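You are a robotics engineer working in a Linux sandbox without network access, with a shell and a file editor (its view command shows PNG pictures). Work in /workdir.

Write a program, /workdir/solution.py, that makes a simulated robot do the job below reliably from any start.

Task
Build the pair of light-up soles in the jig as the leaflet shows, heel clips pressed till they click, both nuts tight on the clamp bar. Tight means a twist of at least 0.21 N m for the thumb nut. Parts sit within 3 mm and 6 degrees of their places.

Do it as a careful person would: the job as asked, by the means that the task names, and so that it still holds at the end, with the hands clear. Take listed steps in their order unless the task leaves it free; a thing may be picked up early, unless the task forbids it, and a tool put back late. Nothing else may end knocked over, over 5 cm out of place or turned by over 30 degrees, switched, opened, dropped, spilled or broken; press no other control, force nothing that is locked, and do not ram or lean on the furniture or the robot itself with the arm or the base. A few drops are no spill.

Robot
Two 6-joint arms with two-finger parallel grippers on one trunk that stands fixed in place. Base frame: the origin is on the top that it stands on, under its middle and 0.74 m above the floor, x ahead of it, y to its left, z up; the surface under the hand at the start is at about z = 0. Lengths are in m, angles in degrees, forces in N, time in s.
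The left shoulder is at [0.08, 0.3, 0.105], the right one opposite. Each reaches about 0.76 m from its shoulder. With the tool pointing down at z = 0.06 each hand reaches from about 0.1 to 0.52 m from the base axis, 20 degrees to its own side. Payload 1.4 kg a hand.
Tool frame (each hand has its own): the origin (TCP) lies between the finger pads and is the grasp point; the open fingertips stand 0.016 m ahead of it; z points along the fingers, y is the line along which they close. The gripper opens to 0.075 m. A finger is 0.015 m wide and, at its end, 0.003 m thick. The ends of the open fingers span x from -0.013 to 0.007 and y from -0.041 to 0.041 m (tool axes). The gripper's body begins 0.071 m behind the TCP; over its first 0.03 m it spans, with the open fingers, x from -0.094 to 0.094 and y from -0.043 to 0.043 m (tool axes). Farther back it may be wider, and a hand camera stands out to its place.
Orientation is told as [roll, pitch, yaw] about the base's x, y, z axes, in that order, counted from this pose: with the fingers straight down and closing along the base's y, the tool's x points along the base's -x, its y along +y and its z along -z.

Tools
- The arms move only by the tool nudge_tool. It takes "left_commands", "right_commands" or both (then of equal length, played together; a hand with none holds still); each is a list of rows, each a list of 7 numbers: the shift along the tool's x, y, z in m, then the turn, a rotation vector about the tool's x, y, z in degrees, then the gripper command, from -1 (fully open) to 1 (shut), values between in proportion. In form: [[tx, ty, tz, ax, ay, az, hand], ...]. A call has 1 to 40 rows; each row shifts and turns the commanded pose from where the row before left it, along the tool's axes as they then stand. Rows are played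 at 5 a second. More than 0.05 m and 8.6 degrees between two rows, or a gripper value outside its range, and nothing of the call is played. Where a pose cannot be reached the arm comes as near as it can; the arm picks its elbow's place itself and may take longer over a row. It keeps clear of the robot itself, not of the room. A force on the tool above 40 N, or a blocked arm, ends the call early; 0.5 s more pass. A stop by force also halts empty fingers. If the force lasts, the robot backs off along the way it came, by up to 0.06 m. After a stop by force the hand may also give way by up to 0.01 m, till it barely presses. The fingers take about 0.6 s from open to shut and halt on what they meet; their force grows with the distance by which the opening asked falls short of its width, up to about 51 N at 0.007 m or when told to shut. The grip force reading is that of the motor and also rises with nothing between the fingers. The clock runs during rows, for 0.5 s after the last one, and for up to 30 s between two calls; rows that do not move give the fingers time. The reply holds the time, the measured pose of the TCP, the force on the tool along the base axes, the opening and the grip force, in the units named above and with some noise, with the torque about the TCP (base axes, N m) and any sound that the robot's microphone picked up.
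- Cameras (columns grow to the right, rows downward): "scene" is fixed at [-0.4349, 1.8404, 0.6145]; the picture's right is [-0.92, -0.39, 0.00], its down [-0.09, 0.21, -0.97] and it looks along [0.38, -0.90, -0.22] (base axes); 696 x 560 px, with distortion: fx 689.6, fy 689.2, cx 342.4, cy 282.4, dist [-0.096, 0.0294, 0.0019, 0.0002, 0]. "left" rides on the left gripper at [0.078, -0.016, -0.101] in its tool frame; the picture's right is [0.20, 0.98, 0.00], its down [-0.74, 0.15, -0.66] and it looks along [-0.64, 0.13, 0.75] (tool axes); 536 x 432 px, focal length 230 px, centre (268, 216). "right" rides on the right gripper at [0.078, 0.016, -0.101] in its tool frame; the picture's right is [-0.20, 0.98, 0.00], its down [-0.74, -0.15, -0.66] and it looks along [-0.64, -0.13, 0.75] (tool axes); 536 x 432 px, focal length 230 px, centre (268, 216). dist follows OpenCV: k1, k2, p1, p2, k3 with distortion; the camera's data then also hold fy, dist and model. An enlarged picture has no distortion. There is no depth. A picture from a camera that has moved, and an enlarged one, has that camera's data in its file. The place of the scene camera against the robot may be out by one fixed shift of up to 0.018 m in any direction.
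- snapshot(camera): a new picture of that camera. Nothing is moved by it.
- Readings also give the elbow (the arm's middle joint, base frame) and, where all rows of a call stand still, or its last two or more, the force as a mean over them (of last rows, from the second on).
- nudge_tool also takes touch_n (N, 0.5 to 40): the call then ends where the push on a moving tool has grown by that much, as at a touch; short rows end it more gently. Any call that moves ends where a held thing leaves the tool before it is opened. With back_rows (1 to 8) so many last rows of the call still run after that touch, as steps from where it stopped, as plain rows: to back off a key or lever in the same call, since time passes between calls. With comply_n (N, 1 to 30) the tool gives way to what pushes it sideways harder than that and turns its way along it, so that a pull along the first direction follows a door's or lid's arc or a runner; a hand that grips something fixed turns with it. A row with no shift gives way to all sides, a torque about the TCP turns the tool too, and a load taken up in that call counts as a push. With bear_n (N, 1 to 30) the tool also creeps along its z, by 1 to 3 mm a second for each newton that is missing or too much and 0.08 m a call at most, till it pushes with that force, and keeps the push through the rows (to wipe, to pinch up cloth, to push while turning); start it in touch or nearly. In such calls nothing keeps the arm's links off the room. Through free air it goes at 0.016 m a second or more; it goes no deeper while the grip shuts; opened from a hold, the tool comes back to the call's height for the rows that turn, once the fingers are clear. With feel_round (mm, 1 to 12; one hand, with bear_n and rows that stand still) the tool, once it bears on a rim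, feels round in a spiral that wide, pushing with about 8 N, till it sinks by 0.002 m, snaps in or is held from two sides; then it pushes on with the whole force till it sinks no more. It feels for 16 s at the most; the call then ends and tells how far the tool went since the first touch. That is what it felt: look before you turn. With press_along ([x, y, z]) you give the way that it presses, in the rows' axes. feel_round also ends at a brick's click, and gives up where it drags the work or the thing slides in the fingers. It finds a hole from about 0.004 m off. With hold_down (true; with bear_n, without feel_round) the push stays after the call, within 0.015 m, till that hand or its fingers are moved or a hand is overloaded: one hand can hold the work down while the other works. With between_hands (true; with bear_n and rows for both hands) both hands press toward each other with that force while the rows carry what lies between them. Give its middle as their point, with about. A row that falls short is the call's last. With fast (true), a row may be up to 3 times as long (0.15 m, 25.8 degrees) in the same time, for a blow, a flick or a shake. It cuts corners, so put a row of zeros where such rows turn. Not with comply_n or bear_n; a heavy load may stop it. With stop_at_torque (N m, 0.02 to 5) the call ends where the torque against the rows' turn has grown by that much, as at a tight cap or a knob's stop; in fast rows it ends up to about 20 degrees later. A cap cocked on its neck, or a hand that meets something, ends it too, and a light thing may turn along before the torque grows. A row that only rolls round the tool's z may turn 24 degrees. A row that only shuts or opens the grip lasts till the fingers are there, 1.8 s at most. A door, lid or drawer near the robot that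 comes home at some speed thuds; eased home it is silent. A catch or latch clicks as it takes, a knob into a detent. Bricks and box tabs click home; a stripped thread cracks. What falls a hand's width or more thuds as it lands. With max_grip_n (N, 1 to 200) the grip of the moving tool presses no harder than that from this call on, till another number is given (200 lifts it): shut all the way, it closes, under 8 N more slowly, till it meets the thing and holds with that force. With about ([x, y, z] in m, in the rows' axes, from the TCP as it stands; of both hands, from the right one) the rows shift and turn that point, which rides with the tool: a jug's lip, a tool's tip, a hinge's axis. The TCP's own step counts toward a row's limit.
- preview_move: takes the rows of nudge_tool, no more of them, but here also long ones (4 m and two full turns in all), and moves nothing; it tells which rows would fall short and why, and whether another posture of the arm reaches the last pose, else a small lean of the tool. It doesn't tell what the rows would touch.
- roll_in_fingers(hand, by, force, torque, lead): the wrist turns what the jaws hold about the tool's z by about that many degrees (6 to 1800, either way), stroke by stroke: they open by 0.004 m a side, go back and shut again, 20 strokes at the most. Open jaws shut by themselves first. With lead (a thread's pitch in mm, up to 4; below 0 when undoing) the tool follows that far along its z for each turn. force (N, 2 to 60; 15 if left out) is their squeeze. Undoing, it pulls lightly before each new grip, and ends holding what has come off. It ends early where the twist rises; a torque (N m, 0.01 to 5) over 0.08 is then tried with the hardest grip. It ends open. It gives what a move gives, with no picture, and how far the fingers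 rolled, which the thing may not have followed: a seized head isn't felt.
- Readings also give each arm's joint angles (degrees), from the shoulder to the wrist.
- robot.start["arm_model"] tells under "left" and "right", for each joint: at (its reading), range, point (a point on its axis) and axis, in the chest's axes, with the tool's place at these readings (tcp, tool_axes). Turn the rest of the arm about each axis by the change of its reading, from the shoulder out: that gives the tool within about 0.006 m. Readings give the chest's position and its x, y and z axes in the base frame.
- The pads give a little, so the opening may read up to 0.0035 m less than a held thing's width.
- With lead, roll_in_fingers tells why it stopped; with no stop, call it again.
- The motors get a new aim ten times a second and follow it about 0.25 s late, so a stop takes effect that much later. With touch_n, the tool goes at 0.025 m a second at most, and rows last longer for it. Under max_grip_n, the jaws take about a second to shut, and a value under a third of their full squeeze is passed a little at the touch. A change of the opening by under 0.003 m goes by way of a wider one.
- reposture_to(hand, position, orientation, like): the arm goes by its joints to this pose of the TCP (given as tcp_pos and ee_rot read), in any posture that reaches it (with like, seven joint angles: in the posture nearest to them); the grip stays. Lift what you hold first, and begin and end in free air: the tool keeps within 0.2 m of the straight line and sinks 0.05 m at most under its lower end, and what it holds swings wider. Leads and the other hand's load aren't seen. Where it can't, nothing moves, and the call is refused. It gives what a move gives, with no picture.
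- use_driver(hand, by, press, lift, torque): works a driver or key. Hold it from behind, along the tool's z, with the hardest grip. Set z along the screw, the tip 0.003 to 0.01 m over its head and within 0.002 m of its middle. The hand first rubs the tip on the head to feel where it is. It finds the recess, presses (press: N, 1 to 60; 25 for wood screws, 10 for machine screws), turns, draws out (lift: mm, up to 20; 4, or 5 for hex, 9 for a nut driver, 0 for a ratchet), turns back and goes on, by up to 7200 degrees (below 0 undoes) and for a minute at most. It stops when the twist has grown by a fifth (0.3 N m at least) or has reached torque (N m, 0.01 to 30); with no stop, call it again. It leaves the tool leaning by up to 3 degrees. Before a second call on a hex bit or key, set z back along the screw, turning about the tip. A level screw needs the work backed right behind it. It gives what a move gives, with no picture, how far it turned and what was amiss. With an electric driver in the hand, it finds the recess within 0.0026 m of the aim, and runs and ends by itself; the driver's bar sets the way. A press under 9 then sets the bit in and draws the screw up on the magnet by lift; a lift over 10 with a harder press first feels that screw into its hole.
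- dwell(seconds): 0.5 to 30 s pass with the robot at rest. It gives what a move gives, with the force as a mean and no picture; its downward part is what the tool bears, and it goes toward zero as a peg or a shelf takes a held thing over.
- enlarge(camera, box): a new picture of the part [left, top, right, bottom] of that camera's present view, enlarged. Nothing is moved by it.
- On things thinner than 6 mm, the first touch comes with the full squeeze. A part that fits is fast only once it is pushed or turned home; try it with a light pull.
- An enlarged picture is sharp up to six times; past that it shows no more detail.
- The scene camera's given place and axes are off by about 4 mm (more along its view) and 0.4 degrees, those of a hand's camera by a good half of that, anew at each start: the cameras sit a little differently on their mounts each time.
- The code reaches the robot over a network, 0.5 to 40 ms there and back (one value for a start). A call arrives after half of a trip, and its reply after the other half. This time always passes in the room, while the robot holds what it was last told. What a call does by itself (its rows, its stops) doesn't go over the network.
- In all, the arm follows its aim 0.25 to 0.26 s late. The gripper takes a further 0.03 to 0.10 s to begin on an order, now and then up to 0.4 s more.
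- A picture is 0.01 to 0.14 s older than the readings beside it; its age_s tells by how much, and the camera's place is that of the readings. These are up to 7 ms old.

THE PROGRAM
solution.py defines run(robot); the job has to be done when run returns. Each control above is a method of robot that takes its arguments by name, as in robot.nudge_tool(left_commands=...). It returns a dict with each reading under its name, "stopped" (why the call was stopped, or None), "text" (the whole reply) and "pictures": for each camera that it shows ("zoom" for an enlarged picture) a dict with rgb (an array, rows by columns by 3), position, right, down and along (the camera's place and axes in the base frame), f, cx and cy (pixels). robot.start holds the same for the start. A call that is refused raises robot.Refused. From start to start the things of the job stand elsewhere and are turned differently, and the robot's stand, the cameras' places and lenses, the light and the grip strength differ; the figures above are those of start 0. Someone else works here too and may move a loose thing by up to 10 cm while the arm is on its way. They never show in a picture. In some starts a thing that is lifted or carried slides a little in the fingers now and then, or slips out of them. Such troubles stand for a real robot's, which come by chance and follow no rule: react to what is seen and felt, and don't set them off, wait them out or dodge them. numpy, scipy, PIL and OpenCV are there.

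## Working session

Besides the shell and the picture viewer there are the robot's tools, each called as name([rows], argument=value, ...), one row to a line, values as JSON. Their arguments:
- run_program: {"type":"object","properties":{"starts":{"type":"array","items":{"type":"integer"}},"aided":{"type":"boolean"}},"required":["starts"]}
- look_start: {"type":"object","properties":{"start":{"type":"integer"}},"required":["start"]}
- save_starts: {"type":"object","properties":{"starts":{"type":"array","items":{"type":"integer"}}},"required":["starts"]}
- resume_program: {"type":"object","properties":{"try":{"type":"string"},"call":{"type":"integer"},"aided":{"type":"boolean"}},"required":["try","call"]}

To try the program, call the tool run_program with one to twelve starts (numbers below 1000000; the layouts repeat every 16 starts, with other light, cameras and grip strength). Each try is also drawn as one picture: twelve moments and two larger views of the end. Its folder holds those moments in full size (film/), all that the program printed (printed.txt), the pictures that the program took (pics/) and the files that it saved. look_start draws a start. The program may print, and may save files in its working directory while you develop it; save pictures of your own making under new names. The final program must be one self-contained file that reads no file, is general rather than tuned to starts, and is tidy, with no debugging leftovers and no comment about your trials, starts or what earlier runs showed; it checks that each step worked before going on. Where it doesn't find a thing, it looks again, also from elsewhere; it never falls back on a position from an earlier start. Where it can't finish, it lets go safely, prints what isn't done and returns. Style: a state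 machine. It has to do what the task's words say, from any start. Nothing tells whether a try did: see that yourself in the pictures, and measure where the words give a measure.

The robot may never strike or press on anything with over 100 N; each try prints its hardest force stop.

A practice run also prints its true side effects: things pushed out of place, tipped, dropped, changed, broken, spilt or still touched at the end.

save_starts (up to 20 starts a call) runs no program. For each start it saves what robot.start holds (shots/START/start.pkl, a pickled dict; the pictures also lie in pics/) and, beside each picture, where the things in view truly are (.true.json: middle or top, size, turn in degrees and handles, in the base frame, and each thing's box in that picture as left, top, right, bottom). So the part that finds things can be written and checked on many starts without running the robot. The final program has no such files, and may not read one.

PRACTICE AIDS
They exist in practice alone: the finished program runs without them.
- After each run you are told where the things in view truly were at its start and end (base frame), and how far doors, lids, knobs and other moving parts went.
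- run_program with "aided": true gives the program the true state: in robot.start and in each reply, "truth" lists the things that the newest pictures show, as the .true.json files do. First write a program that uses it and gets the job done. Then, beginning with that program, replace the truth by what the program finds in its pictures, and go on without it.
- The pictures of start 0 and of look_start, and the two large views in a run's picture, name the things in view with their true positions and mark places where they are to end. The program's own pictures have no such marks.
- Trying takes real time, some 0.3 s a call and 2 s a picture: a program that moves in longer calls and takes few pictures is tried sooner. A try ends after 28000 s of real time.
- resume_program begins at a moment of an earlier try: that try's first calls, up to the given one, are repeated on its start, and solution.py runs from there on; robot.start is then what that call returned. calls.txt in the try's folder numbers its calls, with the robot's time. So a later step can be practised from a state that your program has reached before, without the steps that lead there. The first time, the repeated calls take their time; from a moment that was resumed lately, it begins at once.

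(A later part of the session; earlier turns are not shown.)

```bash
cd /workdir; cat src/c_models.py src/d_arm.py src/f_scene.py
```

```text
# --------------------------------------------------------------------------- the parts and the jig
# Each shape has its origin under its middle and its x toward the toe; sizes are in millimetres.

SOLE = smooth_loop([
    (-84.0, 0.0), (-83.2, -9.4), (-80.3, -18.3), (-73.7, -24.6), (-65.2, -28.4), (-55.9, -29.5),
    (-46.5, -29.5), (-37.1, -28.8), (-27.7, -28.3), (-18.2, -28.1), (-8.9, -29.0), (0.3, -30.4),
    (9.5, -32.3), (18.7, -34.3), (28.1, -35.7), (37.5, -36.5), (47.0, -36.1), (56.4, -34.7),
    (65.6, -31.6), (73.8, -26.4), (80.1, -18.9), (83.4, -9.6), (83.9, 0.0), (82.1, 9.2),
    (78.2, 17.6), (72.1, 24.6), (64.5, 29.7), (56.0, 33.0), (46.9, 35.3), (37.5, 36.4),
    (28.0, 36.3), (18.5, 35.3), (9.2, 33.7), (0.0, 32.3), (-9.1, 31.1), (-18.2, 30.1),
    (-27.6, 29.5), (-37.1, 29.3), (-46.5, 29.5), (-55.9, 29.4), (-65.1, 28.0), (-73.4, 24.2),
    (-79.7, 18.0), (-83.0, 9.4)], 176)
LETTERS = {
    1: [[(50, 37), (-50, 37), (-50, -37), (-34, -37), (-34, 16), (50, 16)]],
    -1: [[(50, 46), (-50, 46), (-50, 25), (-12, 25), (-12, 1), (-50, -23), (-50, -46), (-8, -19),
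          (-3, -30), (7, -39), (21, -42), (37, -36), (46, -23), (50, -5)],
         [(34, 25), (34, -5), (29, -17), (20, -21), (9, -17), (4, -5), (4, 25)]]}
SLOT = 54.5
PLATE_TOP, POST_TOP, BAR_TOP, STUD_TOP = 12.0, 40.5, 52.3, 66.3
STUD = np.array([35.0, 122.0])
MIDSOLE_TOP = 20.0
POCKETS = {"light module": (-54.8, 32, 28, 3.1), "arch shank": (-12.9, 36, 18, 4.0),
           "gel pad": (40.0, 34, 44, 14.1)}


def add_letter(shape, side, centre, size, z, kind):
    for loop in LETTERS[side]:
        shape.edge(np.array(loop) * size / 100 + centre, z, kind)


@functools.lru_cache
def jig_shape(bare_slots=(1, -1)):
    plate = rounded_box(209, 289, 0.5, steps=2)
    jig = Shape("slate", plate, PLATE_TOP, spacing=3.0)
    jig.edge(plate, PLATE_TOP - 0.6)
    jig.edge(plate, 0, FOOT)
    jig.solid((plate, 0, PLATE_TOP - 0.6))
    for side, middle, size in ((1, (0.15, 53.55), 32.9), (-1, (0.0, -54.65), 28.2)):
        if side in bare_slots:
            jig.edge(mirrored(SOLE + [0, SLOT], side), PLATE_TOP + 0.2, LIGHT_PAINT)
            add_letter(jig, side, middle, size, PLATE_TOP + 0.2, LIGHT_PAINT)
        for end in (92, -92):
            jig.edge(circle(8.1, (end, side * 132)), PLATE_TOP + 1.1, LIGHT_PAINT)
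        stud = STUD * [1, side]
        jig.edge(circle(22.2, stud), POST_TOP - 0.3, LIGHT_PAINT)
        jig.solid((circle(22, stud), PLATE_TOP, POST_TOP - 0.3))
        jig.solid((circle(8, stud), POST_TOP, STUD_TOP))
    return jig


def outsole_shape(side):
    outline = mirrored(inset(SOLE, 0.15), side)
    hollow = inset(outline, 2.6)
    outsole = Shape("lilac", outline, 11)
    outsole.edge(outline, 11)
    outsole.edge(outline, 0, FOOT)
    outsole.edge(hollow[::-1], 11)
    outsole.solid((outline, 0, 11), (hollow, 0, 3.2))
    middle, size = ((36.9, -1.05), 21.6) if side > 0 else ((36.85, -0.2), 20.8)
    add_letter(outsole, side, middle, size, 3.35, LIGHT_PAINT)
    return outsole


def midsole_shape(side):
    outline, top = inset(SOLE, 0.12), MIDSOLE_TOP
    front, back = np.arange(45, 132), np.r_[132:176, 0:45]
    rim = inset(outline, 3.05)[front][::-1]
    midsole = Shape("white", mirrored(outline, side), top)
    midsole.edge(mirrored(outline[back], side), top, closed=False)
    midsole.edge(mirrored(outline[front], side), top + 2.9, closed=False)
    midsole.edge(mirrored(rim, side), top + 2.9, closed=False)
    midsole.edge(mirrored(outline, side), 8, FOOT)
    layers = [(outline, 8, top), (inset(outline, 4), 0, top),
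              (np.vstack([outline[front], rim]), 8, top + 2.9)]
    for x, length, width, radius in POCKETS.values():
        pocket = rounded_box(length + 1, width + 1, radius + 0.55, (x, -0.5))
        midsole.edge(mirrored(pocket, side)[::-1], top)
        layers.append((pocket, 0, top - 12))
    midsole.solid(*[(mirrored(loop, side), low, high) for loop, low, high in layers])
    middle, size = ((14.5, -0.67), 10.4) if side > 0 else ((14.55, 0.17), 10.05)
    add_letter(midsole, side, middle, size, top, DARK_PAINT)
    return midsole


def block_shape(colour, outline, height, spacing=1.5, period=np.pi):
    block = Shape(colour, outline, height, spacing, period)
    block.block(outline, 0, height)
    block.solid((outline, 0, height))
    return block


def insole_shape(side):
    insole = block_shape("pink", mirrored(inset(SOLE, 4.4), side), 4.2, 2.0, 2 * np.pi)
    add_letter(insole, side, (-53.8, 6.65), 12, 4.2, DARK_PAINT)
    return insole


def insert_shape(name, colour):
    scale = 0.987 if name == "gel pad" else 0.993
    return block_shape(colour, scale * rounded_box(*POCKETS[name][1:]), 11.4)


def clip_shape(with_underside=False):
    half = inset(SOLE, -np.interp(range(176), [10, 24], [3.4, 3.7]))[:25] + [67, 0]
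    arc = np.vstack([(half[1:] * [1, -1])[::-1], half])
    along = unit(np.gradient(arc, axis=0))
    inward = np.c_[-along[:, 1], along[:, 0]]
    wall, ledge = np.vstack([arc, (arc + 2.8 * inward)[::-1]]), (arc + 6.0 * inward)[::-1]
    clip = Shape("blue", np.vstack([arc, (arc + 4 * inward)[::-1]]), 18.8, spacing=1.5)
    clip.edge(wall, 18.8)
    clip.wall(wall, 0, 18.8)
    if with_underside:
        clip.edge(wall, 0.2, FOOT)
        clip.edge(ledge, 7.2, FOOT, closed=False)
        clip.edge(ledge, 9.6, closed=False)
        clip.solid((wall, 0, 18.8))
        clip.solid((np.vstack([arc, ledge]), 7.2, 9.6))
    else:
        clip.edge(arc, -0.3, FOOT, closed=False)
        clip.edge(ledge, 7.2, closed=False)
        clip.solid((np.vstack([arc, ledge]), 4.6, 7.2), (wall, 0, 18.8))
    return clip


def bar_shape():
    bar = block_shape("red", rounded_box(276, 27.9, 0.5, steps=2), 11.6, 2.5)
    for end in (1, -1):
        bar.edge(circle(9.3, (end * STUD[1], 0))[::-1], 11.6)
    return bar


def nut_shape(with_underside=False):
    rim, boss = circle(29.1, steps=36), circle(16)
    nut = Shape("brass", rim, 16, spacing=1.0, period=10 * DEG)
    nut.edge(rim, 16, SHINY)
    nut.edge(circle(8.5)[::-1], 16, SHINY)
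    nut.edge(rim, 5.3, FOOT)
    nut.wall(rim, 5.3, 16)
    nut.solid((rim, 5.3, 16), (boss, 0, 16))
    if with_underside:
        nut.edge(boss, 0, FOOT)
        nut.edge(circle(8.5)[::-1], 0, FOOT)
        nut.slices[nut.slices[..., 2] < 5.3] *= [16 / 29.1, 16 / 29.1, 1]
    nut.colour, nut.roughness = "gold", 0.35 * MM
    return nut


def fingers_shape():
    """The outlines that a hand's camera sees of its fingers, wide open, in the grip frame."""
    outer = [(-5.73, 24.43, 67.9), (-5.57, 7.58, 27.17), (-5.47, 2.82, 0.04)]
    inner = [(-5.29, 0.17, -0.25), (5.63, 0.09, 0.08), (18.48, 0.12, 14.33), (45.6, 1.95, 44.45)]
    fingers = Shape("slate", circle(80), 70)
    for side in (1, -1):
        corners = (np.array(outer + inner) + [0, 37.5, 0]) * [1, side, 1]
        for i, (start, end) in enumerate(zip(corners, corners[1:])):
            inward = (0, 0, 1) if i == 2 else (0, -side if i < 2 else side, 0)
            fingers.line(start, end, inward)
    return fingers


# Shapes go by name and form. The form is the side (1 left, -1 right, else 0) of an upright part,
# or the way in which a small one lies when it has fallen over.
SHAPES = {("jig", 0): jig_shape(), ("heel clip", 0): clip_shape(), ("clamp bar", 0): bar_shape(),
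          ("thumb nut", 0): nut_shape(), ("fingers", 0): fingers_shape()}
SHAPES.update({(name, 0): insert_shape(name, colour)
               for name, colour in zip(POCKETS, ("green", "black", "orange"))})
SHAPES.update({(name, side): build(side) for side in (1, -1) for name, build in
               (("outsole", outsole_shape), ("midsole", midsole_shape), ("insole", insole_shape))})
SHAPES.update({(name, form): Tipped(SHAPES[name, 0], yaw, 90, 55)
               for name in POCKETS for form, yaw in (("on its end", 0), ("on its side", 90))})
SHAPES.update({("light module", "on its head"): Tipped(SHAPES["light module", 0], 0, 180, 78, 180),
               ("heel clip", "on its back"): Tipped(clip_shape(True), 0, -90, 55),
               ("heel clip", "on its ends"): Tipped(clip_shape(True), 0, 90, 55),
               ("heel clip", "on its head"): Tipped(clip_shape(True), 180, 180, 78),
               ("thumb nut", "on its rim"): Tipped(nut_shape(True), 0, 90, 70),
               ("thumb nut", "on its head"): Tipped(nut_shape(True), 0, 180, 78, 30)})


# ---------------------------------------------------------------------------------------- arms
# Poses of a hand are those of its grip frame: the origin lies between the fingertips, z points
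# back along the fingers, y is the way they close and x points away from the camera.

GRIP = pose(TOOL_DOWN, (0, 0, 16.3 * MM))
WIDE_OPEN = 75 * MM
JOINTS = [0, 1, 3, 4, 5, 6]
UPRIGHT = np.array([0, 0, 90, 90, 90, 0]) * DEG
STRAIGHTEST_ELBOW = 36 * DEG


class Linkage:
    """The joints of an arm as the robot describes them."""

    def __init__(self, start, hand):
        model, chest = start["arm_model"][hand], np.array(start["chest position"])
        self.zero = np.array(model["at"])[JOINTS] * DEG
        self.limits = np.array(model["range"])[JOINTS] * DEG
        self.limits[2, 0] = STRAIGHTEST_ELBOW
        self.points = np.array(model["point"])[JOINTS] + chest
        self.axes = unit(np.array(model["axis"], float)[JOINTS])
        self.end = pose(nearest_rotation(np.transpose(model["tool_axes"])),
                        np.array(model["tcp"]) + chest) @ GRIP
        self.end, self.points, self.axes = self.chain(UPRIGHT)
        self.zero, self.foot = UPRIGHT, self.points[0] * [1, 1, 0]
        self.senses = np.sign(self.axes[range(6), [2, 1, 1, 1, 0, 2]])
        self.wrist = np.array([self.points[5, 0], self.foot[1], self.points[4, 2]])
        places = np.vstack([self.points[1:4], self.wrist]) - self.foot
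        self.shoulder = places[0, 0] + 1j * places[0, 2]
        self.links = np.diff(places[:, 0] + 1j * places[:, 2])

    def chain(self, joints):
        """The grip frame and the joints' points and axes."""
        frame, points, axes = np.eye(4), [], []
        for point, axis, angle in zip(self.points, self.axes, joints - self.zero):
            points.append(apply(frame, point))
            axes.append(frame[:3, :3] @ axis)
            rotation = turn(axis * angle)
            frame = frame @ pose(rotation, point - rotation @ point)
        return frame @ self.end, np.array(points), np.array(axes)

    def slopes(self, joints, point):
        """How a point of the hand shifts and turns with each joint."""
        _, points, axes = self.chain(joints)
        return np.c_[np.cross(axes, point - points), axes].T

    def solve(self, frames):
        """The joint angles, elbow up, for a frame or a stack of them, and whether they exist."""
        rotation = frames[..., :3, :3] @ self.end[:3, :3].T
        wrist = frames[..., :3, 3] + rotation @ (self.wrist - self.end[:3, 3]) - self.foot
        swing = np.arctan2(wrist[..., 1], wrist[..., 0])
        cos, sin = np.cos(swing)[..., None], np.sin(swing)[..., None]
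        ahead = cos * rotation[..., 0, :] + sin * rotation[..., 1, :]
        aside = cos * rotation[..., 1, :] - sin * rotation[..., 0, :]
        pitch = np.arctan2(ahead[..., 2], rotation[..., 2, 2])
        upper, fore, drop = self.links
        span = (np.hypot(wrist[..., 0], wrist[..., 1]) + 1j * wrist[..., 2]
                - drop * np.exp(-1j * pitch) - self.shoulder)
        bend = (abs(upper) ** 2 + abs(span) ** 2 - abs(fore) ** 2) / (2 * abs(upper) * abs(span))
        rise = np.angle(span) + np.arccos(np.clip(bend, -1, 1))
        shoulder = np.angle(upper) - rise
        elbow = np.angle(fore) - np.angle(span - abs(upper) * np.exp(1j * rise))
        sway = -np.arcsin(np.clip(aside[..., 2], -1, 1))
        roll = np.arctan2(aside[..., 0], aside[..., 1])
        turns = np.stack([swing, shoulder, elbow - shoulder, pitch - elbow, sway, roll], -1)
        return UPRIGHT + self.senses * turns, np.abs(bend) < 0.99

    def joints_at(self, frame):
        """As `solve`, refined so that `chain` gives the same frame back."""
        joints = self.solve(frame)[0]
        miss = difference(self.chain(joints)[0], frame)
        return joints + np.linalg.lstsq(self.slopes(joints, frame[:3, 3]), miss, rcond=1e-2)[0]


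class Calibration:
    """Learns how far a hand truly is from where the motors say, from things seen lying level.

    The unknowns are six joint offsets, the give of four joints under the arm's weight, the height
    and tilt of the arm's foot, a shift and turn of the hand, and the place and yaw of each
    landmark: a thing that has not moved between its sightings.
    """
    OFFSETS, GIVE, FOOT, HAND = slice(0, 6), slice(6, 10), slice(10, 13), slice(13, 19)
    PLAY = np.array([0.1, 0.05, 0.05, 0.08, 0.08, 0.08]) * DEG

    def __init__(self, linkage):
        self.linkage, self.landmarks, self.anchor = linkage, [], np.eye(4)
        self.values = np.r_[np.zeros(6), np.array([0.07, 0, 0.65, 0.7]) * DEG,
                            -2 * MM, 0, -0.7 * DEG, np.zeros(6)]
        self.spread = np.diag(np.square(np.r_[
            np.array([0.3, 0.7, 0.8, 3, 2, 2, 0.08, 0.15, 0.15, 0.25]) * DEG,
            3 * MM, 0.5 * DEG, 0.8 * DEG, np.array([1, 1, 1]) * MM, np.full(3, 0.3 * DEG)]))

    def torques(self, joints):
        frame, points, axes = self.linkage.chain(joints)
        masses = np.array([points[2], points[3], apply(frame, [0, 0, 0.106])])
        weights = np.array([[0.7, 0.4, 1], [0, 0.4, 1], [0, 0, 1], [0, 0, 1]])
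        levers = weights @ masses - weights.sum(1)[:, None] * points[1:5]
        return np.sum(np.cross(levers, -9.81 * UP) * axes[1:5], 1)

    def errors(self, joints, values):
        return values[self.OFFSETS] + np.r_[0, values[self.GIVE] * self.torques(joints), 0]

    def ends(self, values):
        """What comes before the first joint and after the last one."""
        foot = pose(None, self.linkage.foot)
        lean = moved(np.eye(4), np.r_[0, 0, values[self.FOOT], 0])
        return self.anchor @ foot @ lean @ inverse(foot), moved(np.eye(4), values[self.HAND])

    def true_frame(self, joints, values=None):
        values = self.values if values is None else values
        before, after = self.ends(values)
        return before @ self.linkage.chain(joints + self.errors(joints, values))[0] @ after

    def joints_for(self, frame):
        """The joint readings at which the hand truly has this pose."""
        before, after = self.ends(self.values)
        joints = self.linkage.joints_at(inverse(before) @ frame @ inverse(after))
        return joints - self.errors(joints - self.values[self.OFFSETS], self.values)

    def room(self, frames):
        """How far the joints, true and as read, stay from their limits at these true poses."""
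        before, after = self.ends(self.values)
        joints, reached = self.linkage.solve(inverse(before) @ frames @ inverse(after))
        errors, doubt = self.values[self.OFFSETS], 2 * np.sqrt(np.diag(self.spread)[self.OFFSETS])
        low = self.linkage.limits[:, 0] + np.maximum(errors + doubt, 0)
        high = self.linkage.limits[:, 1] + np.minimum(errors - doubt, 0)
        return np.where(reached, np.minimum(joints - low, high - joints).min(-1), -np.pi)

    def slopes(self, joints, values, point):
        """How a point of the hand truly shifts and turns with each unknown."""
        point = apply(inverse(self.anchor), point)
        by_joint = self.linkage.slopes(joints + self.errors(joints, values), point)
        frame, level = inverse(self.anchor) @ self.true_frame(joints, values), np.eye(3)[:2]
        return np.c_[by_joint, by_joint[:, 1:5] * self.torques(joints), np.r_[UP, 0, 0, 0],
                     np.c_[np.cross(level, point - self.linkage.foot), level].T,
                     np.r_[frame[:3, :3], np.zeros((3, 3))],
                     np.c_[np.cross(frame[:3, :3].T, point - frame[:3, 3]), frame[:3, :3].T].T,
                     np.zeros((6, 3 * len(self.landmarks)))]

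    def slot(self, landmark):
        return self.HAND.stop + 3 * self.landmarks.index(landmark) + np.arange(3)

    def place(self, landmark, height):
        x, y, yaw = self.values[self.slot(landmark)]
        return flat_pose(x, y, height, yaw)

    def forget(self, landmark):
        if landmark in self.landmarks:
            keep = np.delete(np.arange(len(self.values)), self.slot(landmark))
            self.values, self.spread = self.values[keep], self.spread[np.ix_(keep, keep)]
            self.landmarks.remove(landmark)

    def learn(self, joints, seen, spread, height, landmark):
        """Takes in a thing's pose in the grip frame; False if that does not fit what is known."""
        guess = self.true_frame(joints) @ seen
        if landmark not in self.landmarks:
            self.landmarks.append(landmark)
            self.values = np.r_[self.values, guess[:2, 3], yaw_of(guess)]
            self.spread = block_diag(self.spread, 0.01 * np.eye(3))
        slot = self.slot(landmark)
        axes, play = np.kron(np.eye(2), guess[:3, :3]), self.linkage.slopes(joints, guess[:3, 3])
        noise = (2 * axes @ spread @ axes.T + (play * self.PLAY ** 2) @ play.T
                 + np.diag(np.square([0.3 * MM] * 3 + [0.06 * DEG] * 3)))
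        values = self.values
        for _ in range(2):
            frame = self.true_frame(joints, values) @ seen
            x, y, yaw = values[slot]
            yaw = yaw_of(frame) - wrap(yaw_of(frame) - yaw, np.pi)
            slopes = self.slopes(joints, values, frame[:3, 3])
            slopes[[0, 1, 5], slot] = -1
            miss = difference(flat_pose(x, y, height, yaw), frame)
            surprise = slopes @ (values - self.values) - miss
            weight = np.linalg.inv(slopes @ self.spread @ slopes.T + noise)
            gain = self.spread @ slopes.T @ weight
            values = self.values + gain @ surprise
        if surprise @ weight @ surprise > 35:
            return False
        self.values, self.spread = values, self.spread - gain @ slopes @ self.spread
        return True


# ------------------------------------------------------------------------------------ the bench

STAND_TOP = 18 * MM
SOLES = ("outsole", "midsole", "insole")
COUNTS = {"jig": 1, "outsole": 2, "midsole": 2, "insole": 2, "clamp bar": 1, "light module": 2,
          "arch shank": 2, "gel pad": 2, "heel clip": 2, "thumb nut": 2}
SIGHTINGS = {"outsole": 3, "midsole": 3, "clamp bar": 2, "jig": 4, "insole": 1, "heel clip": 1,
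             "gel pad": 1, "light module": 1, "arch shank": 1, "thumb nut": 1}


class Thing:
    """A part or the jig. Once a part is built in, it has a `base` and a `seat`: its pose on it."""

    def __init__(self, name, form, frame):
        self.name, self.form, self.frame, self.merit = name, form, frame, 0.0
        self.shape, self.lies_level = SHAPES[name, form], True
        self.base = self.seat = None
        self.failures = collections.Counter()

    def corners(self, frame=None):
        outline = self.shape.outline * MM
        points = [np.c_[outline, np.full(len(outline), z)] for z in (0, self.shape.height)]
        return apply(self.frame if frame is None else frame, np.vstack(points))

    def distance(self, point):
        return np.linalg.norm(self.frame[:2, 3] - point[:2])

    def matches(self, other):
        turned = wrap(yaw_of(self.frame) - yaw_of(other.frame), self.shape.period)
        return (self.name, self.form) == (other.name, other.form) and abs(turned) < 20 * DEG

    def serves_for(self, name, side):
        return self.name == name and (name not in SOLES or self.form == side)


def forms_of(name, tipped=False):
    """The forms to look for. A heel clip on its head passes for upright till it fails to click."""
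    return [form for (kind, form), shape in SHAPES.items() if kind == name
            and (tipped or not shape.tipped) and (kind, form) != ("heel clip", "on its head")]


def level_of(name, frame):
    """The height of what a loose thing lies on."""
    return STAND_TOP if name == "insole" and frame[2, 3] > STAND_TOP / 2 else 0.0


def shown_share(view, thing):
    points = apply(inverse(view.camera) @ thing.frame, thing.shape.edges[:, :3] * MM)
    return view.pictures[0].shows(view.pictures[0].project(points)).mean()


def is_above_bench(view, thing, seen):
    return -5 * MM < thing.corners(view.frame @ seen)[:, 2].min() < STUD_TOP * MM


def is_genuine(view, thing, seen):
    """Tells a black part from a shadow or a pocket, and a light module's top from its back."""
    shape, picture, frame = thing.shape, view.pictures[0], inverse(view.hand.mount) @ seen

    def likeness_at(loop, height):
        pixels = picture.project(apply(frame, np.c_[loop, np.full(len(loop), height)] * MM))
        return likeness(shape.colour, picture.sample(pixels[None]), picture.bench).mean()

    if shape.colour == "black":
        face = np.vstack([shape.outline * share for share in (0.3, 0.6)])
        return likeness_at(face, shape.height / MM) > 0.6
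    if thing.name == "light module":
        frame = frame @ pose(shape.lie[:3, :3], shape.lie[:3, 3] * MM)
        toward_top = -unit(apply(frame, 6 * MM * UP)) @ frame[:3, 2]
        is_plain = likeness_at(circle(7), 11.4 * (toward_top > 0)) > 0.5
        return abs(toward_top) < 0.3 or is_plain == (toward_top < 0)
    return True


def measure(view, thing, reach, shifts=()):
    """Fits a loose thing to a view, starting from its pose; gives the fit and the pose seen."""
    tilt = np.clip(2 * np.sqrt(view.hand.calibration.spread[3, 3]), 1.5 * DEG, 4 * DEG)
    tilt = tilt if thing.lies_level else 10 * DEG
    start = inverse(view.camera) @ thing.frame
    doubt = [10 * MM, 10 * MM, 0.15 * tilt - 2 * MM, tilt, tilt, 8 * DEG]
    fit = fit_with_care(view.pictures, [(thing.shape, start)], start, doubt, reach, shifts)
    return fit, view.hand.mount @ fit.frame


def measure_askew(view, thing):
    """As `measure`, for a part that may have come to lie tilted on something."""
    start, doubt = inverse(view.camera) @ thing.frame, np.repeat([12 * MM, 15 * DEG], 3)
    reach = 3 * MM + thing.shape.radius / 15
    fits = [fit_edges(view.pictures, [(thing.shape, start)], start, doubt, reach,
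                      start=[0, 0, 0, roll * DEG, pitch * DEG, 0])
            for roll, pitch in ((0, 0), (22, 0), (-22, 0), (0, 12), (0, -12))]
    fit = max(fits, key=lambda fit: fit.support)
    return fit, view.hand.mount @ fit.frame


def take_in(view, thing, fit, seen):
    """Lets a thing that lies level teach the arm, and notes where it is."""
    calibration, level = view.hand.calibration, level_of(thing.name, view.frame @ seen)
    thing.lies_level = calibration.learn(view.joints, seen, fit.spread, level, thing)
    thing.frame = calibration.place(thing, level) if thing.lies_level else view.frame @ seen
    thing.merit = fit.support


def credit(sighting):
    """How well a sighting fits; that a part has fallen over must be plain to see."""
    thing, fit, _ = sighting
    return fit.support - 0.04 * thing.shape.tipped


def rough_matches(view, name, form, centre, leeway, level, axis):
    """The poses near a point in which a shape's silhouette fits best, with their scores."""
    shape = SHAPES[name, form]
    angles = np.arange(0, shape.period, np.clip(7 * MM / shape.radius, 3 * DEG, 10 * DEG))
    if axis is not None:
        angles = angles[np.abs(wrap(angles - axis, np.pi)) < 13 * DEG]
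    matches = match_outline(view.pictures[0], view.camera, shape, centre, level,
                            leeway + shape.tipped * shape.height / 3, angles)
    best = max(matches, key=lambda match: match[0])
    turned = [match for match in matches if abs(wrap(yaw_of(match[1]) - yaw_of(best[1]))) > 2]
    if turned and shape.period > np.pi:
        return [best, max(turned, key=lambda match: match[0])]
    return [best]


def recognise(view, name, centre, leeway, level, askew, forms=None, axis=None):
    """The best sighting (thing, fit, pose seen) of a kind of thing near a point, or None."""
    trials = [(score, Thing(name, form, frame)) for form in forms or forms_of(name, askew)
              for score, frame in rough_matches(view, name, form, centre, leeway, level, axis)]
    sightings = []
    for score, thing in trials:
        if score > 0.25 and shown_share(view, thing) > 0.5:
            fit, seen = measure(view, thing, 7 * MM if thing.shape.radius > 50 * MM else 3 * MM)
            if 0.45 < fit.support < 0.93:
                thing.frame = laid_down(view.frame @ seen, level)
                fit, seen = max((fit, seen), measure(view, thing, 4 * MM),
                                key=lambda pair: pair[0].support)
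            sightings.append((thing, fit, seen))
            if askew and fit.support < 0.94 and not thing.shape.tipped:
                tilted, seen = measure_askew(view, thing)
                if (tilted.support > max(fit.support + 0.04, 0.85)
                        and is_above_bench(view, thing, seen)):
                    sightings.append((thing, tilted, seen))
    best = max((sighting for sighting in sightings if is_genuine(view, sighting[0], sighting[2])),
               key=credit, default=None)
    return best if best and credit(best) > 0.7 else None


def rim_of(pixels):
    """The pixels that lie just around a patch."""
    return (pixels[:, None] + 2 * np.array([(1, 1), (1, -1), (-1, 1), (-1, -1)])).reshape(-1, 2)


def candidates(view, name, level, askew):
    """Where a kind of thing may lie in a view: distance, middle and direction of its length."""
    picture, camera, shape = view.pictures[0], view.camera, SHAPES[name, forms_of(name)[0]]
    height = level + shape.height * 0.7
    for pixels, around in blobs(picture, shape.colour):
        points = on_plane(picture, camera, pixels[::1 + len(pixels) // 3000], height)[:, :2]
        centre, size, angle = cv2.minAreaRect(points.astype(np.float32))
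        distance = np.linalg.norm(centre - camera[:2, 3])
        fits = (0.6 if askew else 1.1) < max(size) / shape.radius < 2.4 + 20 * MM / shape.radius
        whole, large = picture.shows(rim_of(pixels), 1).all(), shape.radius > 50 * MM
        if distance < 0.42 and fits and (askew or around >= 0.25) and (whole or large):
            slender = large and max(size) > 1.7 * min(size) and name != "jig"
            axis = (angle + 90 * (size[1] > size[0])) * DEG if slender else None
            yield distance + 0.2 * (not whole), np.array(centre), axis


def find_all(views, name, repeats, level, askew=False, least=0.7):
    """The things of a kind that some views show, each measured in the best few of them.

    With `askew` they may also lie tilted or tipped over, and on other things than the bench.
    """
    shape, things, tried = SHAPES[name, forms_of(name)[0]], [], []
    near = min(shape.radius + 10 * MM, 35 * MM)
    ranked = [(*found, view) for view in views for found in candidates(view, name, level, askew)]
    for _, centre, axis, view in sorted(ranked, key=lambda candidate: candidate[0]):
        tries = [found for place, found in tried if np.linalg.norm(place - centre) < near]
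        if sum(tries) >= repeats or len(tries) >= repeats + 3:
            continue
        sighting = recognise(view, name, centre, max(10 * MM, shape.radius / 2), level, askew,
                             axis=axis)
        tried.append((centre, bool(sighting) and sighting[1].support > least))
        if tried[-1][1]:
            thing, fit, seen = sighting
            thing.frame = view.frame @ seen
            known = next((other for other in things
                          if other.distance(thing.frame[:3, 3]) < near), None)
            if known is None:
                take_in(view, thing, fit, seen)
                things.append(thing)
            elif known.matches(thing):
                view.hand.calibration.learn(view.joints, seen, fit.spread, level, known)
                known.merit = max(known.merit, fit.support)
            elif fit.support > known.merit:
                take_in(view, thing, fit, seen)
                things[things.index(known)] = thing
    return things


def take_stock(views):
    """All the things that one hand's views show; the hand learns its own errors from them.

    It learns the gross ones first, and only from parts that it sees beyond doubt.
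    """
    calibration = views[0].hand.calibration
    for name in SIGHTINGS:
        if not calibration.landmarks:
            find_all(views, name, 1, STAND_TOP * (name == "insole"), least=0.9)
    for landmark in list(calibration.landmarks):
        calibration.forget(landmark)
    things = [thing for name, repeats in SIGHTINGS.items()
              for thing in find_all(views, name, repeats, STAND_TOP * (name == "insole"))]
    for thing in things:
        if thing.lies_level:
            thing.frame = calibration.place(thing, thing.frame[2, 3])
    for landmark in list(calibration.landmarks):
        if landmark.name != "jig":
            calibration.forget(landmark)
    return things
```

```bash
cd /workdir; cat src/g_bench.py; sed -n 312,362p src/i_job.py
```

```text
def join_worlds(hand, own, common):
    """Shifts and turns one arm's world so that its things fall on those the other arm saw."""
    pairs = [(thing, other) for thing in own for other in common
             if thing.matches(other) and thing.distance(other.frame[:3, 3]) < 50 * MM
             and thing.lies_level and other.lies_level]
    if len(pairs) < 2:
        return
    source, goal = (np.array([complex(*pair[k].frame[:2, 3]) for pair in pairs]) for k in (0, 1))
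    weights = np.ones(len(pairs))
    for _ in range(5):
        start, end = np.average(source, weights=weights), np.average(goal, weights=weights)
        spin = np.sum(weights * (goal - end) * np.conj(source - start)) + 0.003
        spin /= abs(spin)
        weights = 1 / (1 + (np.abs(end + spin * (source - start) - goal) / (3 * MM)) ** 2)
    shift = end - spin * start
    hand.calibration.anchor = flat_pose(shift.real, shift.imag, 0, np.angle(spin))
    for thing in own:
        thing.frame = hand.calibration.anchor @ thing.frame


class Bench:
    """The things of the job and a height map of what else stands on the bench."""
    CELL, CORNER, CELLS = 3 * MM, np.array([-0.05, -1.05]), (310, 700)
    CLUTTER, LEAFLET_SLOPE, LEAFLET_TOP = 50 * MM, 1.5, 0.26

    def __init__(self, things, views):
        self.things = things
        self.jig = next(thing for thing in things if thing.name == "jig")
        grid = self.CORNER + np.stack(np.indices(self.CELLS), -1) * self.CELL
        hidden = np.ones(self.CELLS, np.uint8)
        for view in views:
            picture = view.pictures[0]
            points = apply(inverse(view.camera), np.dstack([grid, np.zeros(self.CELLS)]))
            pixels = picture.project(points).clip(-99, 9000).astype(np.float32)
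            bare = cv2.erode(picture.bare & picture.free, np.ones((3, 3)))
            close = (points[..., 2] > 0.03) & (np.linalg.norm(points, axis=2) < 0.55)
            hidden[close & (cv2.remap(bare, pixels, None, cv2.INTER_NEAREST) > 0)] = 0
        for thing in things:
            self.paint(hidden, thing.corners(), 0, margin=12 * MM)
        hidden = cv2.morphologyEx(hidden, cv2.MORPH_OPEN, np.ones((3, 3)))
        self.fixed = hidden.astype(np.float32) * self.CLUTTER
        behind = grid - self.jig.frame[:2, 3]
        sheet = cv2.morphologyEx(hidden, cv2.MORPH_OPEN, np.ones((21, 21)))
        sheet = cv2.dilate(sheet, np.ones((13, 13))) & hidden
        sheet &= (behind[..., 0] > 0.1) & (np.abs(behind[..., 1]) < 0.35)
        depth = np.cumsum(np.maximum.accumulate(sheet), 0) * self.CELL
        slope = np.minimum(depth * self.LEAFLET_SLOPE + 4 * MM, self.LEAFLET_TOP)
        self.leaflet = depth > 0
        self.fixed = np.where(self.leaflet, slope, self.fixed).astype(np.float32)
        for thing in things:
            self.note_stand(thing)

    def note_stand(self, thing):
        if thing.lies_level and level_of(thing.name, thing.frame) > 0:
            self.paint(self.fixed, thing.corners(), STAND_TOP - 3 * MM, margin=6 * MM)

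    def add(self, thing):
        """Takes in a part that was found later on, and may have been charted as clutter."""
        cleared = self.fixed.copy()
        self.paint(cleared, thing.corners(), 0, margin=25 * MM)
        self.fixed = np.where(self.fixed == np.float32(self.CLUTTER), cleared, self.fixed)
        self.things.append(thing)
        self.note_stand(thing)

    def paint(self, chart, points, value, margin):
        cells = (points[:, 1::-1] - self.CORNER[::-1]) / self.CELL
        hull = cv2.convexHull(cells.round().astype(np.int32))
        cv2.fillConvexPoly(chart, hull, float(value))
        cv2.polylines(chart, [hull], True, float(value), max(1, int(2 * margin / self.CELL)))

    def heights(self, without=None, margin=0.0):
        """How high things stand over each cell; tall ones are given a wider berth."""
        chart, slabs = self.fixed.copy(), []
        for thing in self.things:
            if thing is not without:
                slabs += [apply(thing.frame, np.c_[loop, np.full(len(loop), top)] * MM)
                          for loop, _, top in thing.shape.layers]
        for slab in sorted(slabs, key=lambda slab: slab[:, 2].max()):
            top = slab[:, 2].max()
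            self.paint(chart, slab, top, max(margin, 8 * MM * (top > 55 * MM)))
        return np.maximum(chart, self.fixed)

    def look_up(self, chart, points):
        cells = ((points[..., :2] - self.CORNER) / self.CELL).round().astype(int)
        cells = cells.clip(0, np.array(self.CELLS) - 1)
        return chart[cells[..., 0], cells[..., 1]]

    def headroom(self, chart, points):
        """How far the lowest of some points stays above what stands under it."""
        return (points[..., 2] - self.look_up(chart, points)).min(-1)

    def supports(self, thing):
        """Whether a part can be lying where it was seen: not in the air, the jig or the leaflet."""
        x, y, z = apply(inverse(self.jig.frame), thing.frame[:3, 3]) / MM
        inset = cv2.pointPolygonTest(self.jig.shape.outline.astype(np.float32), (x, y), True)
        return (self.headroom(self.heights(margin=12 * MM), thing.corners()) < 16 * MM
                and (inset < 8 or z > 4) and not self.look_up(self.leaflet, thing.frame[:3, 3]))

    def elbow_room(self, chart):
        """For each cell the distance to the nearest one that is not bare bench."""
        return cv2.distanceTransform((chart <= 0).astype(np.uint8), cv2.DIST_L2, 3) * self.CELL

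    def search(self):
        """Looks for a part that was moved, has slipped from the fingers or was overlooked."""
        name, side = self.step
        for hand, stations in self.lookouts():
            self.use(hand)
            hand.opening = WIDE_OPEN
            views, found = self.sweep(hand, stations), []
            for level in (0.0, STAND_TOP, 2 * STAND_TOP):
                found += find_all(views, name, 1, level, askew=True)
            for thing in found:
                hand.calibration.forget(thing)
            found = [thing for thing in found
                     if thing.serves_for(name, side) and self.bench.supports(thing)
                     and not self.is_phantom(thing) and not self.is_twin(thing)]
            if found:
                best = max(found, key=lambda thing: thing.merit + 0.05 * thing.lies_level)
                if self.lost:
                    self.bench.things.remove(self.lost)
                    if best.distance(self.lost.frame[:3, 3]) < 10 * MM:
                        best.failures = self.lost.failures
                self.bench.add(best)
                self.lost = None
                return "choose"
        self.misses.clear()
        self.tries[self.step] += MOST_TRIES // 3
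        raise Trouble(f"the {name} is nowhere to be seen")

    def hover(self, frame):
        """Brings the open hand of the present move over one of its poses."""
        hand = self.move.hand
        self.use(hand)
        hand.opening = self.move.gap
        self.go(hand, hand.within_reach(frame @ flat_pose(0, 0, 45 * MM)))

    def approach(self):
        """Goes over the part and measures where it lies now."""
        hand, thing, grasp = self.move.hand, self.move.thing, self.move.grasp
        expected = thing.frame
        self.hover(self.move.grip_frame)
        if not self.spot(self.look(hand, thing.corners()), thing):
            thing.failures[hand.name, grasp.label] += 1
            self.miss(thing)
            return "search"
        shift = difference(expected, thing.frame)
        turned = wrap(shift[5], thing.shape.period)
        thing.frame = moved(thing.frame, [0, 0, 0, 0, 0, turned - shift[5]])
        as_planned = np.linalg.norm(shift[:3]) < 10 * MM and abs(turned) < 10 * DEG
        return "grip" if as_planned else "choose"

    def grip(self):
```

```bash
cd /workdir; grep -l CRASH runs/0[34]*/printed.txt | tail; cat dev/x_drop.py; cat dev/sm.sh; echo "import sys;sys.path.insert(0,'/workdir/dev');from x_drop import run" > solution.py
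```

```text
runs/040_start119/printed.txt
runs/040_start120/printed.txt
runs/040_start121/printed.txt
from jobrun import *
P=[0.5]
def run(robot):
    seed=int(abs(robot.start['left_tcp_pos'][0]*1e4+robot.start['right_tcp_pos'][2]*1e5+robot.start['left_ft_force'][0]*1e3));rng=np.random.default_rng(seed)
    done=set();seen=set();play=Hand.play
    def drop(h,aims,rest=0,**o):
        j=JOB[0]
        if h.load is not None and j.state in('fit','ferry') and len(aims)>=8 and not o and j.move not in seen:
            seen.add(j.move)
            if j.step not in done and rng.random()<P[0]:
                done.add(j.step);k=int(rng.integers(1,min(18,len(aims)-2)))
                rows=h.rows_to(aims[:k+2]);key=h.name+'_commands'
                for r in rows[key][k-1:]: r[6]=float(max(-1,1-2*(h.gap+.012)/WIDE_OPEN))
                h.read(h.robot.nudge_tool(**rows));h.aim=aims[k+1]
                play(h,[h.aim]*2)
                log('   INJ',j.step,'row',k,'at',show(h.frame@h.hold),'gap',mm(h.gap))
                if j.move.grasp.fits(h.gap): log('   (still held)');h.open(h.gap+.012);h.slide(shifted(h.frame,.02*UP));h.shut()
                raise Trouble(f'injected drop {j.step}')
        return play(h,aims,rest,**o)
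    Hand.play=drop
    base.print=lambda *a:(log('!!',*a),None if 'injected' in a[0] else print(*a))
    drive(robot)
#!/bin/bash
# compact summary of runs
for r in "$@"; do echo "#### $r"; grep -E -B${B:-0} '^!!|^== search|^END|left the tool|Traceback' /workdir/runs/$r/log.txt | grep -v '^--' | cut -c1-${W:-170}; done
```

run_program(starts=[131,132,143,144])

```text
start 131: the program ran to its end; ended at 1921 s after 1239 calls; force stops 0; side effects: none; picture: runs/048_start131/film.png
truly, at the start (base frame, m): lilac outsole middle [0.255, -0.354, 0.006], turned -86.0 degrees; white midsole middle [0.191, 0.156, 0.012], turned -97.0 degrees; light module middle [0.458, 0.151, 0.006], turned -146.0 degrees; arch shank middle [0.337, 0.134, 0.006], turned -74.0 degrees; gel pad middle [0.569, 0.188, 0.006], turned 30.0 degrees; pink insole middle [0.225, 0.3, 0.02], turned -122.0 degrees; lilac outsole middle [0.231, 0.055, 0.006], turned -93.0 degrees; white midsole middle [0.222, -0.456, 0.012], turned -86.0 degrees; light module middle [0.454, -0.388, 0.006], turned 79.0 degrees; arch shank middle [0.355, -0.428, 0.006], turned -76.0 degrees; gel pad middle [0.45, -0.622, 0.006], turned 121.0 degrees; pink insole middle [0.206, -0.579, 0.02], turned -75.0 degrees; clamp bar middle [0.45, -0.196, 0.006], turned -103.0 degrees; heel clip middle [0.377, 0.223, 0.01], turned 6.0 degrees; thumb nut middle [0.422, 0.345, 0.008], turned 110.0 degrees; heel clip middle [0.353, -0.613, 0.01], turned -101.0 degrees
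truly, at the end (base frame, m): lilac outsole middle [0.279, -0.096, 0.018], turned -90.0 degrees; pink insole middle [0.279, -0.096, 0.038], turned -90.0 degrees; lilac outsole middle [0.281, -0.204, 0.018], turned -90.0 degrees; white midsole middle [0.281, -0.205, 0.027], turned -90.0 degrees; pink insole middle [0.282, -0.206, 0.038], turned -89.0 degrees; clamp bar middle [0.315, -0.149, 0.046], turned -90.0 degrees; heel clip middle [0.212, -0.097, 0.038], turned -90.0 degrees; thumb nut middle [0.315, -0.028, 0.06], turned -90.0 degrees; thumb nut middle [0.315, -0.272, 0.06], turned 5.0 degrees; insole rest middle [0.206, -0.578, 0.009], turned -75.0 degrees; insole rest middle [0.225, 0.3, 0.009], turned -122.0 degrees
ferry: the right arm did not get to its goal
check: the insole does not sit in its place
check: the insole does not sit in its place
Both soles are built and clamped.

start 132: the program ran to its end; ended at 2758 s after 1617 calls; force stops 1, the hardest at 41 N; side effects: none; picture: runs/048_start132/film.png
truly, at the start (base frame, m): lilac outsole middle [0.255, -0.354, 0.006], turned -86.0 degrees; white midsole middle [0.245, 0.157, 0.012], turned -93.0 degrees; light module middle [0.449, 0.162, 0.006], turned -165.0 degrees; arch shank middle [0.429, 0.112, 0.006], turned -89.0 degrees; gel pad middle [0.441, 0.044, 0.006], turned 60.0 degrees; pink insole middle [0.213, 0.27, 0.02], turned -84.0 degrees; lilac outsole middle [0.255, 0.054, 0.006], turned -93.0 degrees; white midsole middle [0.262, -0.458, 0.012], turned -84.0 degrees; light module middle [0.491, -0.431, 0.006], turned -22.0 degrees; arch shank middle [0.428, -0.344, 0.006], turned -88.0 degrees; gel pad middle [0.412, -0.659, 0.006], turned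 107.0 degrees; pink insole middle [0.278, -0.56, 0.02], turned -86.0 degrees; clamp bar middle [0.45, -0.161, 0.006], turned -87.0 degrees; heel clip middle [0.506, 0.319, 0.01], turned 121.0 degrees; thumb nut middle [0.521, 0.238, 0.008], turned -100.0 degrees; heel clip middle [0.476, -0.558, 0.01], turned -63.0 degrees
truly, at the end (base frame, m): lilac outsole middle [0.279, -0.096, 0.018], turned -90.0 degrees; white midsole middle [0.28, -0.096, 0.027], turned -90.0 degrees; pink insole middle [0.279, -0.097, 0.038], turned -90.0 degrees; lilac outsole middle [0.279, -0.204, 0.018], turned -89.0 degrees; white midsole middle [0.279, -0.204, 0.027], turned -89.0 degrees; arch shank middle [0.266, -0.204, 0.029], turned -88.0 degrees; gel pad middle [0.319, -0.203, 0.029], turned -89.0 degrees; pink insole middle [0.315, -0.244, 0.037], turned 98.0 degrees; clamp bar middle [0.45, -0.161, 0.006], turned -87.0 degrees; heel clip middle [0.213, -0.097, 0.038], turned -90.0 degrees; thumb nut middle [0.521, 0.238, 0.008], turned -100.0 degrees; heel clip middle [0.212, -0.205, 0.038], turned -89.0 degrees; thumb nut middle [0.388, -0.46, 0.008], turned -156.0 degrees; insole rest middle [0.278, -0.56, 0.009], turned -86.0 degrees; insole rest middle [0.213, 0.269, 0.009], turned -84.0 degrees
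grip: the right arm did not get to its goal
recover: the right arm did not get to its goal
recover: the right arm did not get to its goal
recover: the right arm did not get to its goal
recover: the right arm was stopped: stopped in row 2 (right hand): the force on the tool passed its limit at 41 N (the readings are from after the stop); the commanded pose is now the measured one
recover: the right arm did not get to its goal
search: the insole is nowhere to be seen
search: the insole is nowhere to be seen
search: the insole is nowhere to be seen
Not done: right insole, clamp bar, left thumb nut, right thumb nut

start 143: the program ran to its end; ended at 1791 s after 1201 calls; force stops 0; side effects: none; picture: runs/048_start143/film.png
truly, at the start (base frame, m): lilac outsole middle [0.255, -0.354, 0.006], turned -86.0 degrees; white midsole middle [0.194, 0.171, 0.012], turned -95.0 degrees; light module middle [0.332, 0.219, 0.006], turned -146.0 degrees; arch shank middle [0.38, 0.1, 0.006], turned -66.0 degrees; gel pad middle [0.421, 0.166, 0.006], turned -107.0 degrees; pink insole middle [0.199, 0.272, 0.02], turned -89.0 degrees; lilac outsole middle [0.255, 0.054, 0.006], turned -93.0 degrees; white midsole middle [0.25, -0.457, 0.012], turned -88.0 degrees; light module middle [0.383, -0.347, 0.006], turned -94.0 degrees; arch shank middle [0.405, -0.459, 0.006], turned -103.0 degrees; gel pad middle [0.402, -0.536, 0.006], turned 152.0 degrees; pink insole middle [0.255, -0.556, 0.02], turned -90.0 degrees; clamp bar middle [0.449, -0.179, 0.006], turned -83.0 degrees; heel clip middle [0.389, 0.391, 0.01], turned 13.0 degrees; thumb nut middle [0.527, 0.3, 0.008], turned -91.0 degrees; heel clip middle [0.517, -0.476, 0.01], turned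 89.0 degrees
truly, at the end (base frame, m): lilac outsole middle [0.279, -0.095, 0.018], turned -90.0 degrees; white midsole middle [0.278, -0.095, 0.027], turned -90.0 degrees; pink insole middle [0.278, -0.096, 0.038], turned -90.0 degrees; lilac outsole middle [0.279, -0.205, 0.018], turned -90.0 degrees; white midsole middle [0.278, -0.205, 0.027], turned -90.0 degrees; pink insole middle [0.278, -0.205, 0.038], turned -90.0 degrees; clamp bar middle [0.316, -0.15, 0.046], turned -90.0 degrees; heel clip middle [0.211, -0.204, 0.038], turned -91.0 degrees; thumb nut middle [0.315, -0.028, 0.06], turned -158.0 degrees; thumb nut middle [0.315, -0.272, 0.06], turned -149.0 degrees; insole rest middle [0.255, -0.555, 0.009], turned -90.0 degrees; insole rest middle [0.199, 0.272, 0.009], turned -89.0 degrees
Both soles are built and clamped.

start 144: the program ran to its end; ended at 2283 s after 1618 calls; force stops 0; side effects: none; picture: runs/048_start144/film.png
truly, at the start (base frame, m): lilac outsole middle [0.305, -0.354, 0.006], turned -86.0 degrees; white midsole middle [0.184, 0.166, 0.012], turned -92.0 degrees; light module middle [0.473, 0.02, 0.006], turned -175.0 degrees; arch shank middle [0.345, 0.146, 0.006], turned -118.0 degrees; gel pad middle [0.519, 0.146, 0.006], turned 153.0 degrees; pink insole middle [0.256, 0.271, 0.02], turned -98.0 degrees; lilac outsole middle [0.305, 0.054, 0.006], turned -93.0 degrees; white midsole middle [0.244, -0.461, 0.012], turned -93.0 degrees; light module middle [0.423, -0.654, 0.006], turned 19.0 degrees; arch shank middle [0.455, -0.421, 0.006], turned -66.0 degrees; gel pad middle [0.478, -0.483, 0.006], turned 105.0 degrees; pink insole middle [0.289, -0.556, 0.02], turned -90.0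 degrees; clamp bar middle [0.476, -0.164, 0.006], turned -88.0 degrees; heel clip middle [0.617, 0.19, 0.01], turned -173.0 degrees; thumb nut middle [0.395, 0.238, 0.008], turned -64.0 degrees; heel clip middle [0.376, -0.463, 0.01], turned 93.0 degrees
truly, at the end (base frame, m): lilac outsole middle [0.328, -0.096, 0.018], turned -90.0 degrees; white midsole middle [0.328, -0.096, 0.027], turned -90.0 degrees; pink insole middle [0.328, -0.095, 0.038], turned -90.0 degrees; lilac outsole middle [0.329, -0.205, 0.018], turned -90.0 degrees; white midsole middle [0.329, -0.206, 0.027], turned -90.0 degrees; pink insole middle [0.329, -0.207, 0.038], turned -90.0 degrees; clamp bar middle [0.449, -0.163, 0.006], turned -90.0 degrees; heel clip middle [0.262, -0.205, 0.038], turned -91.0 degrees; thumb nut middle [0.395, 0.238, 0.008], turned -64.0 degrees; heel clip middle [0.261, -0.096, 0.038], turned -91.0 degrees; thumb nut middle [0.474, -0.34, 0.008], turned -61.0 degrees; insole rest middle [0.289, -0.555, 0.009], turned -90.0 degrees; insole rest middle [0.256, 0.27, 0.009], turned -98.0 degrees
grip: the fingers missed the clamp bar
grip: the fingers missed the clamp bar
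grip: the fingers missed the clamp bar
search: the clamp bar is nowhere to be seen
grip: the fingers missed the clamp bar
grip: the fingers missed the clamp bar
Not done: clamp bar, left thumb nut, right thumb nut
```

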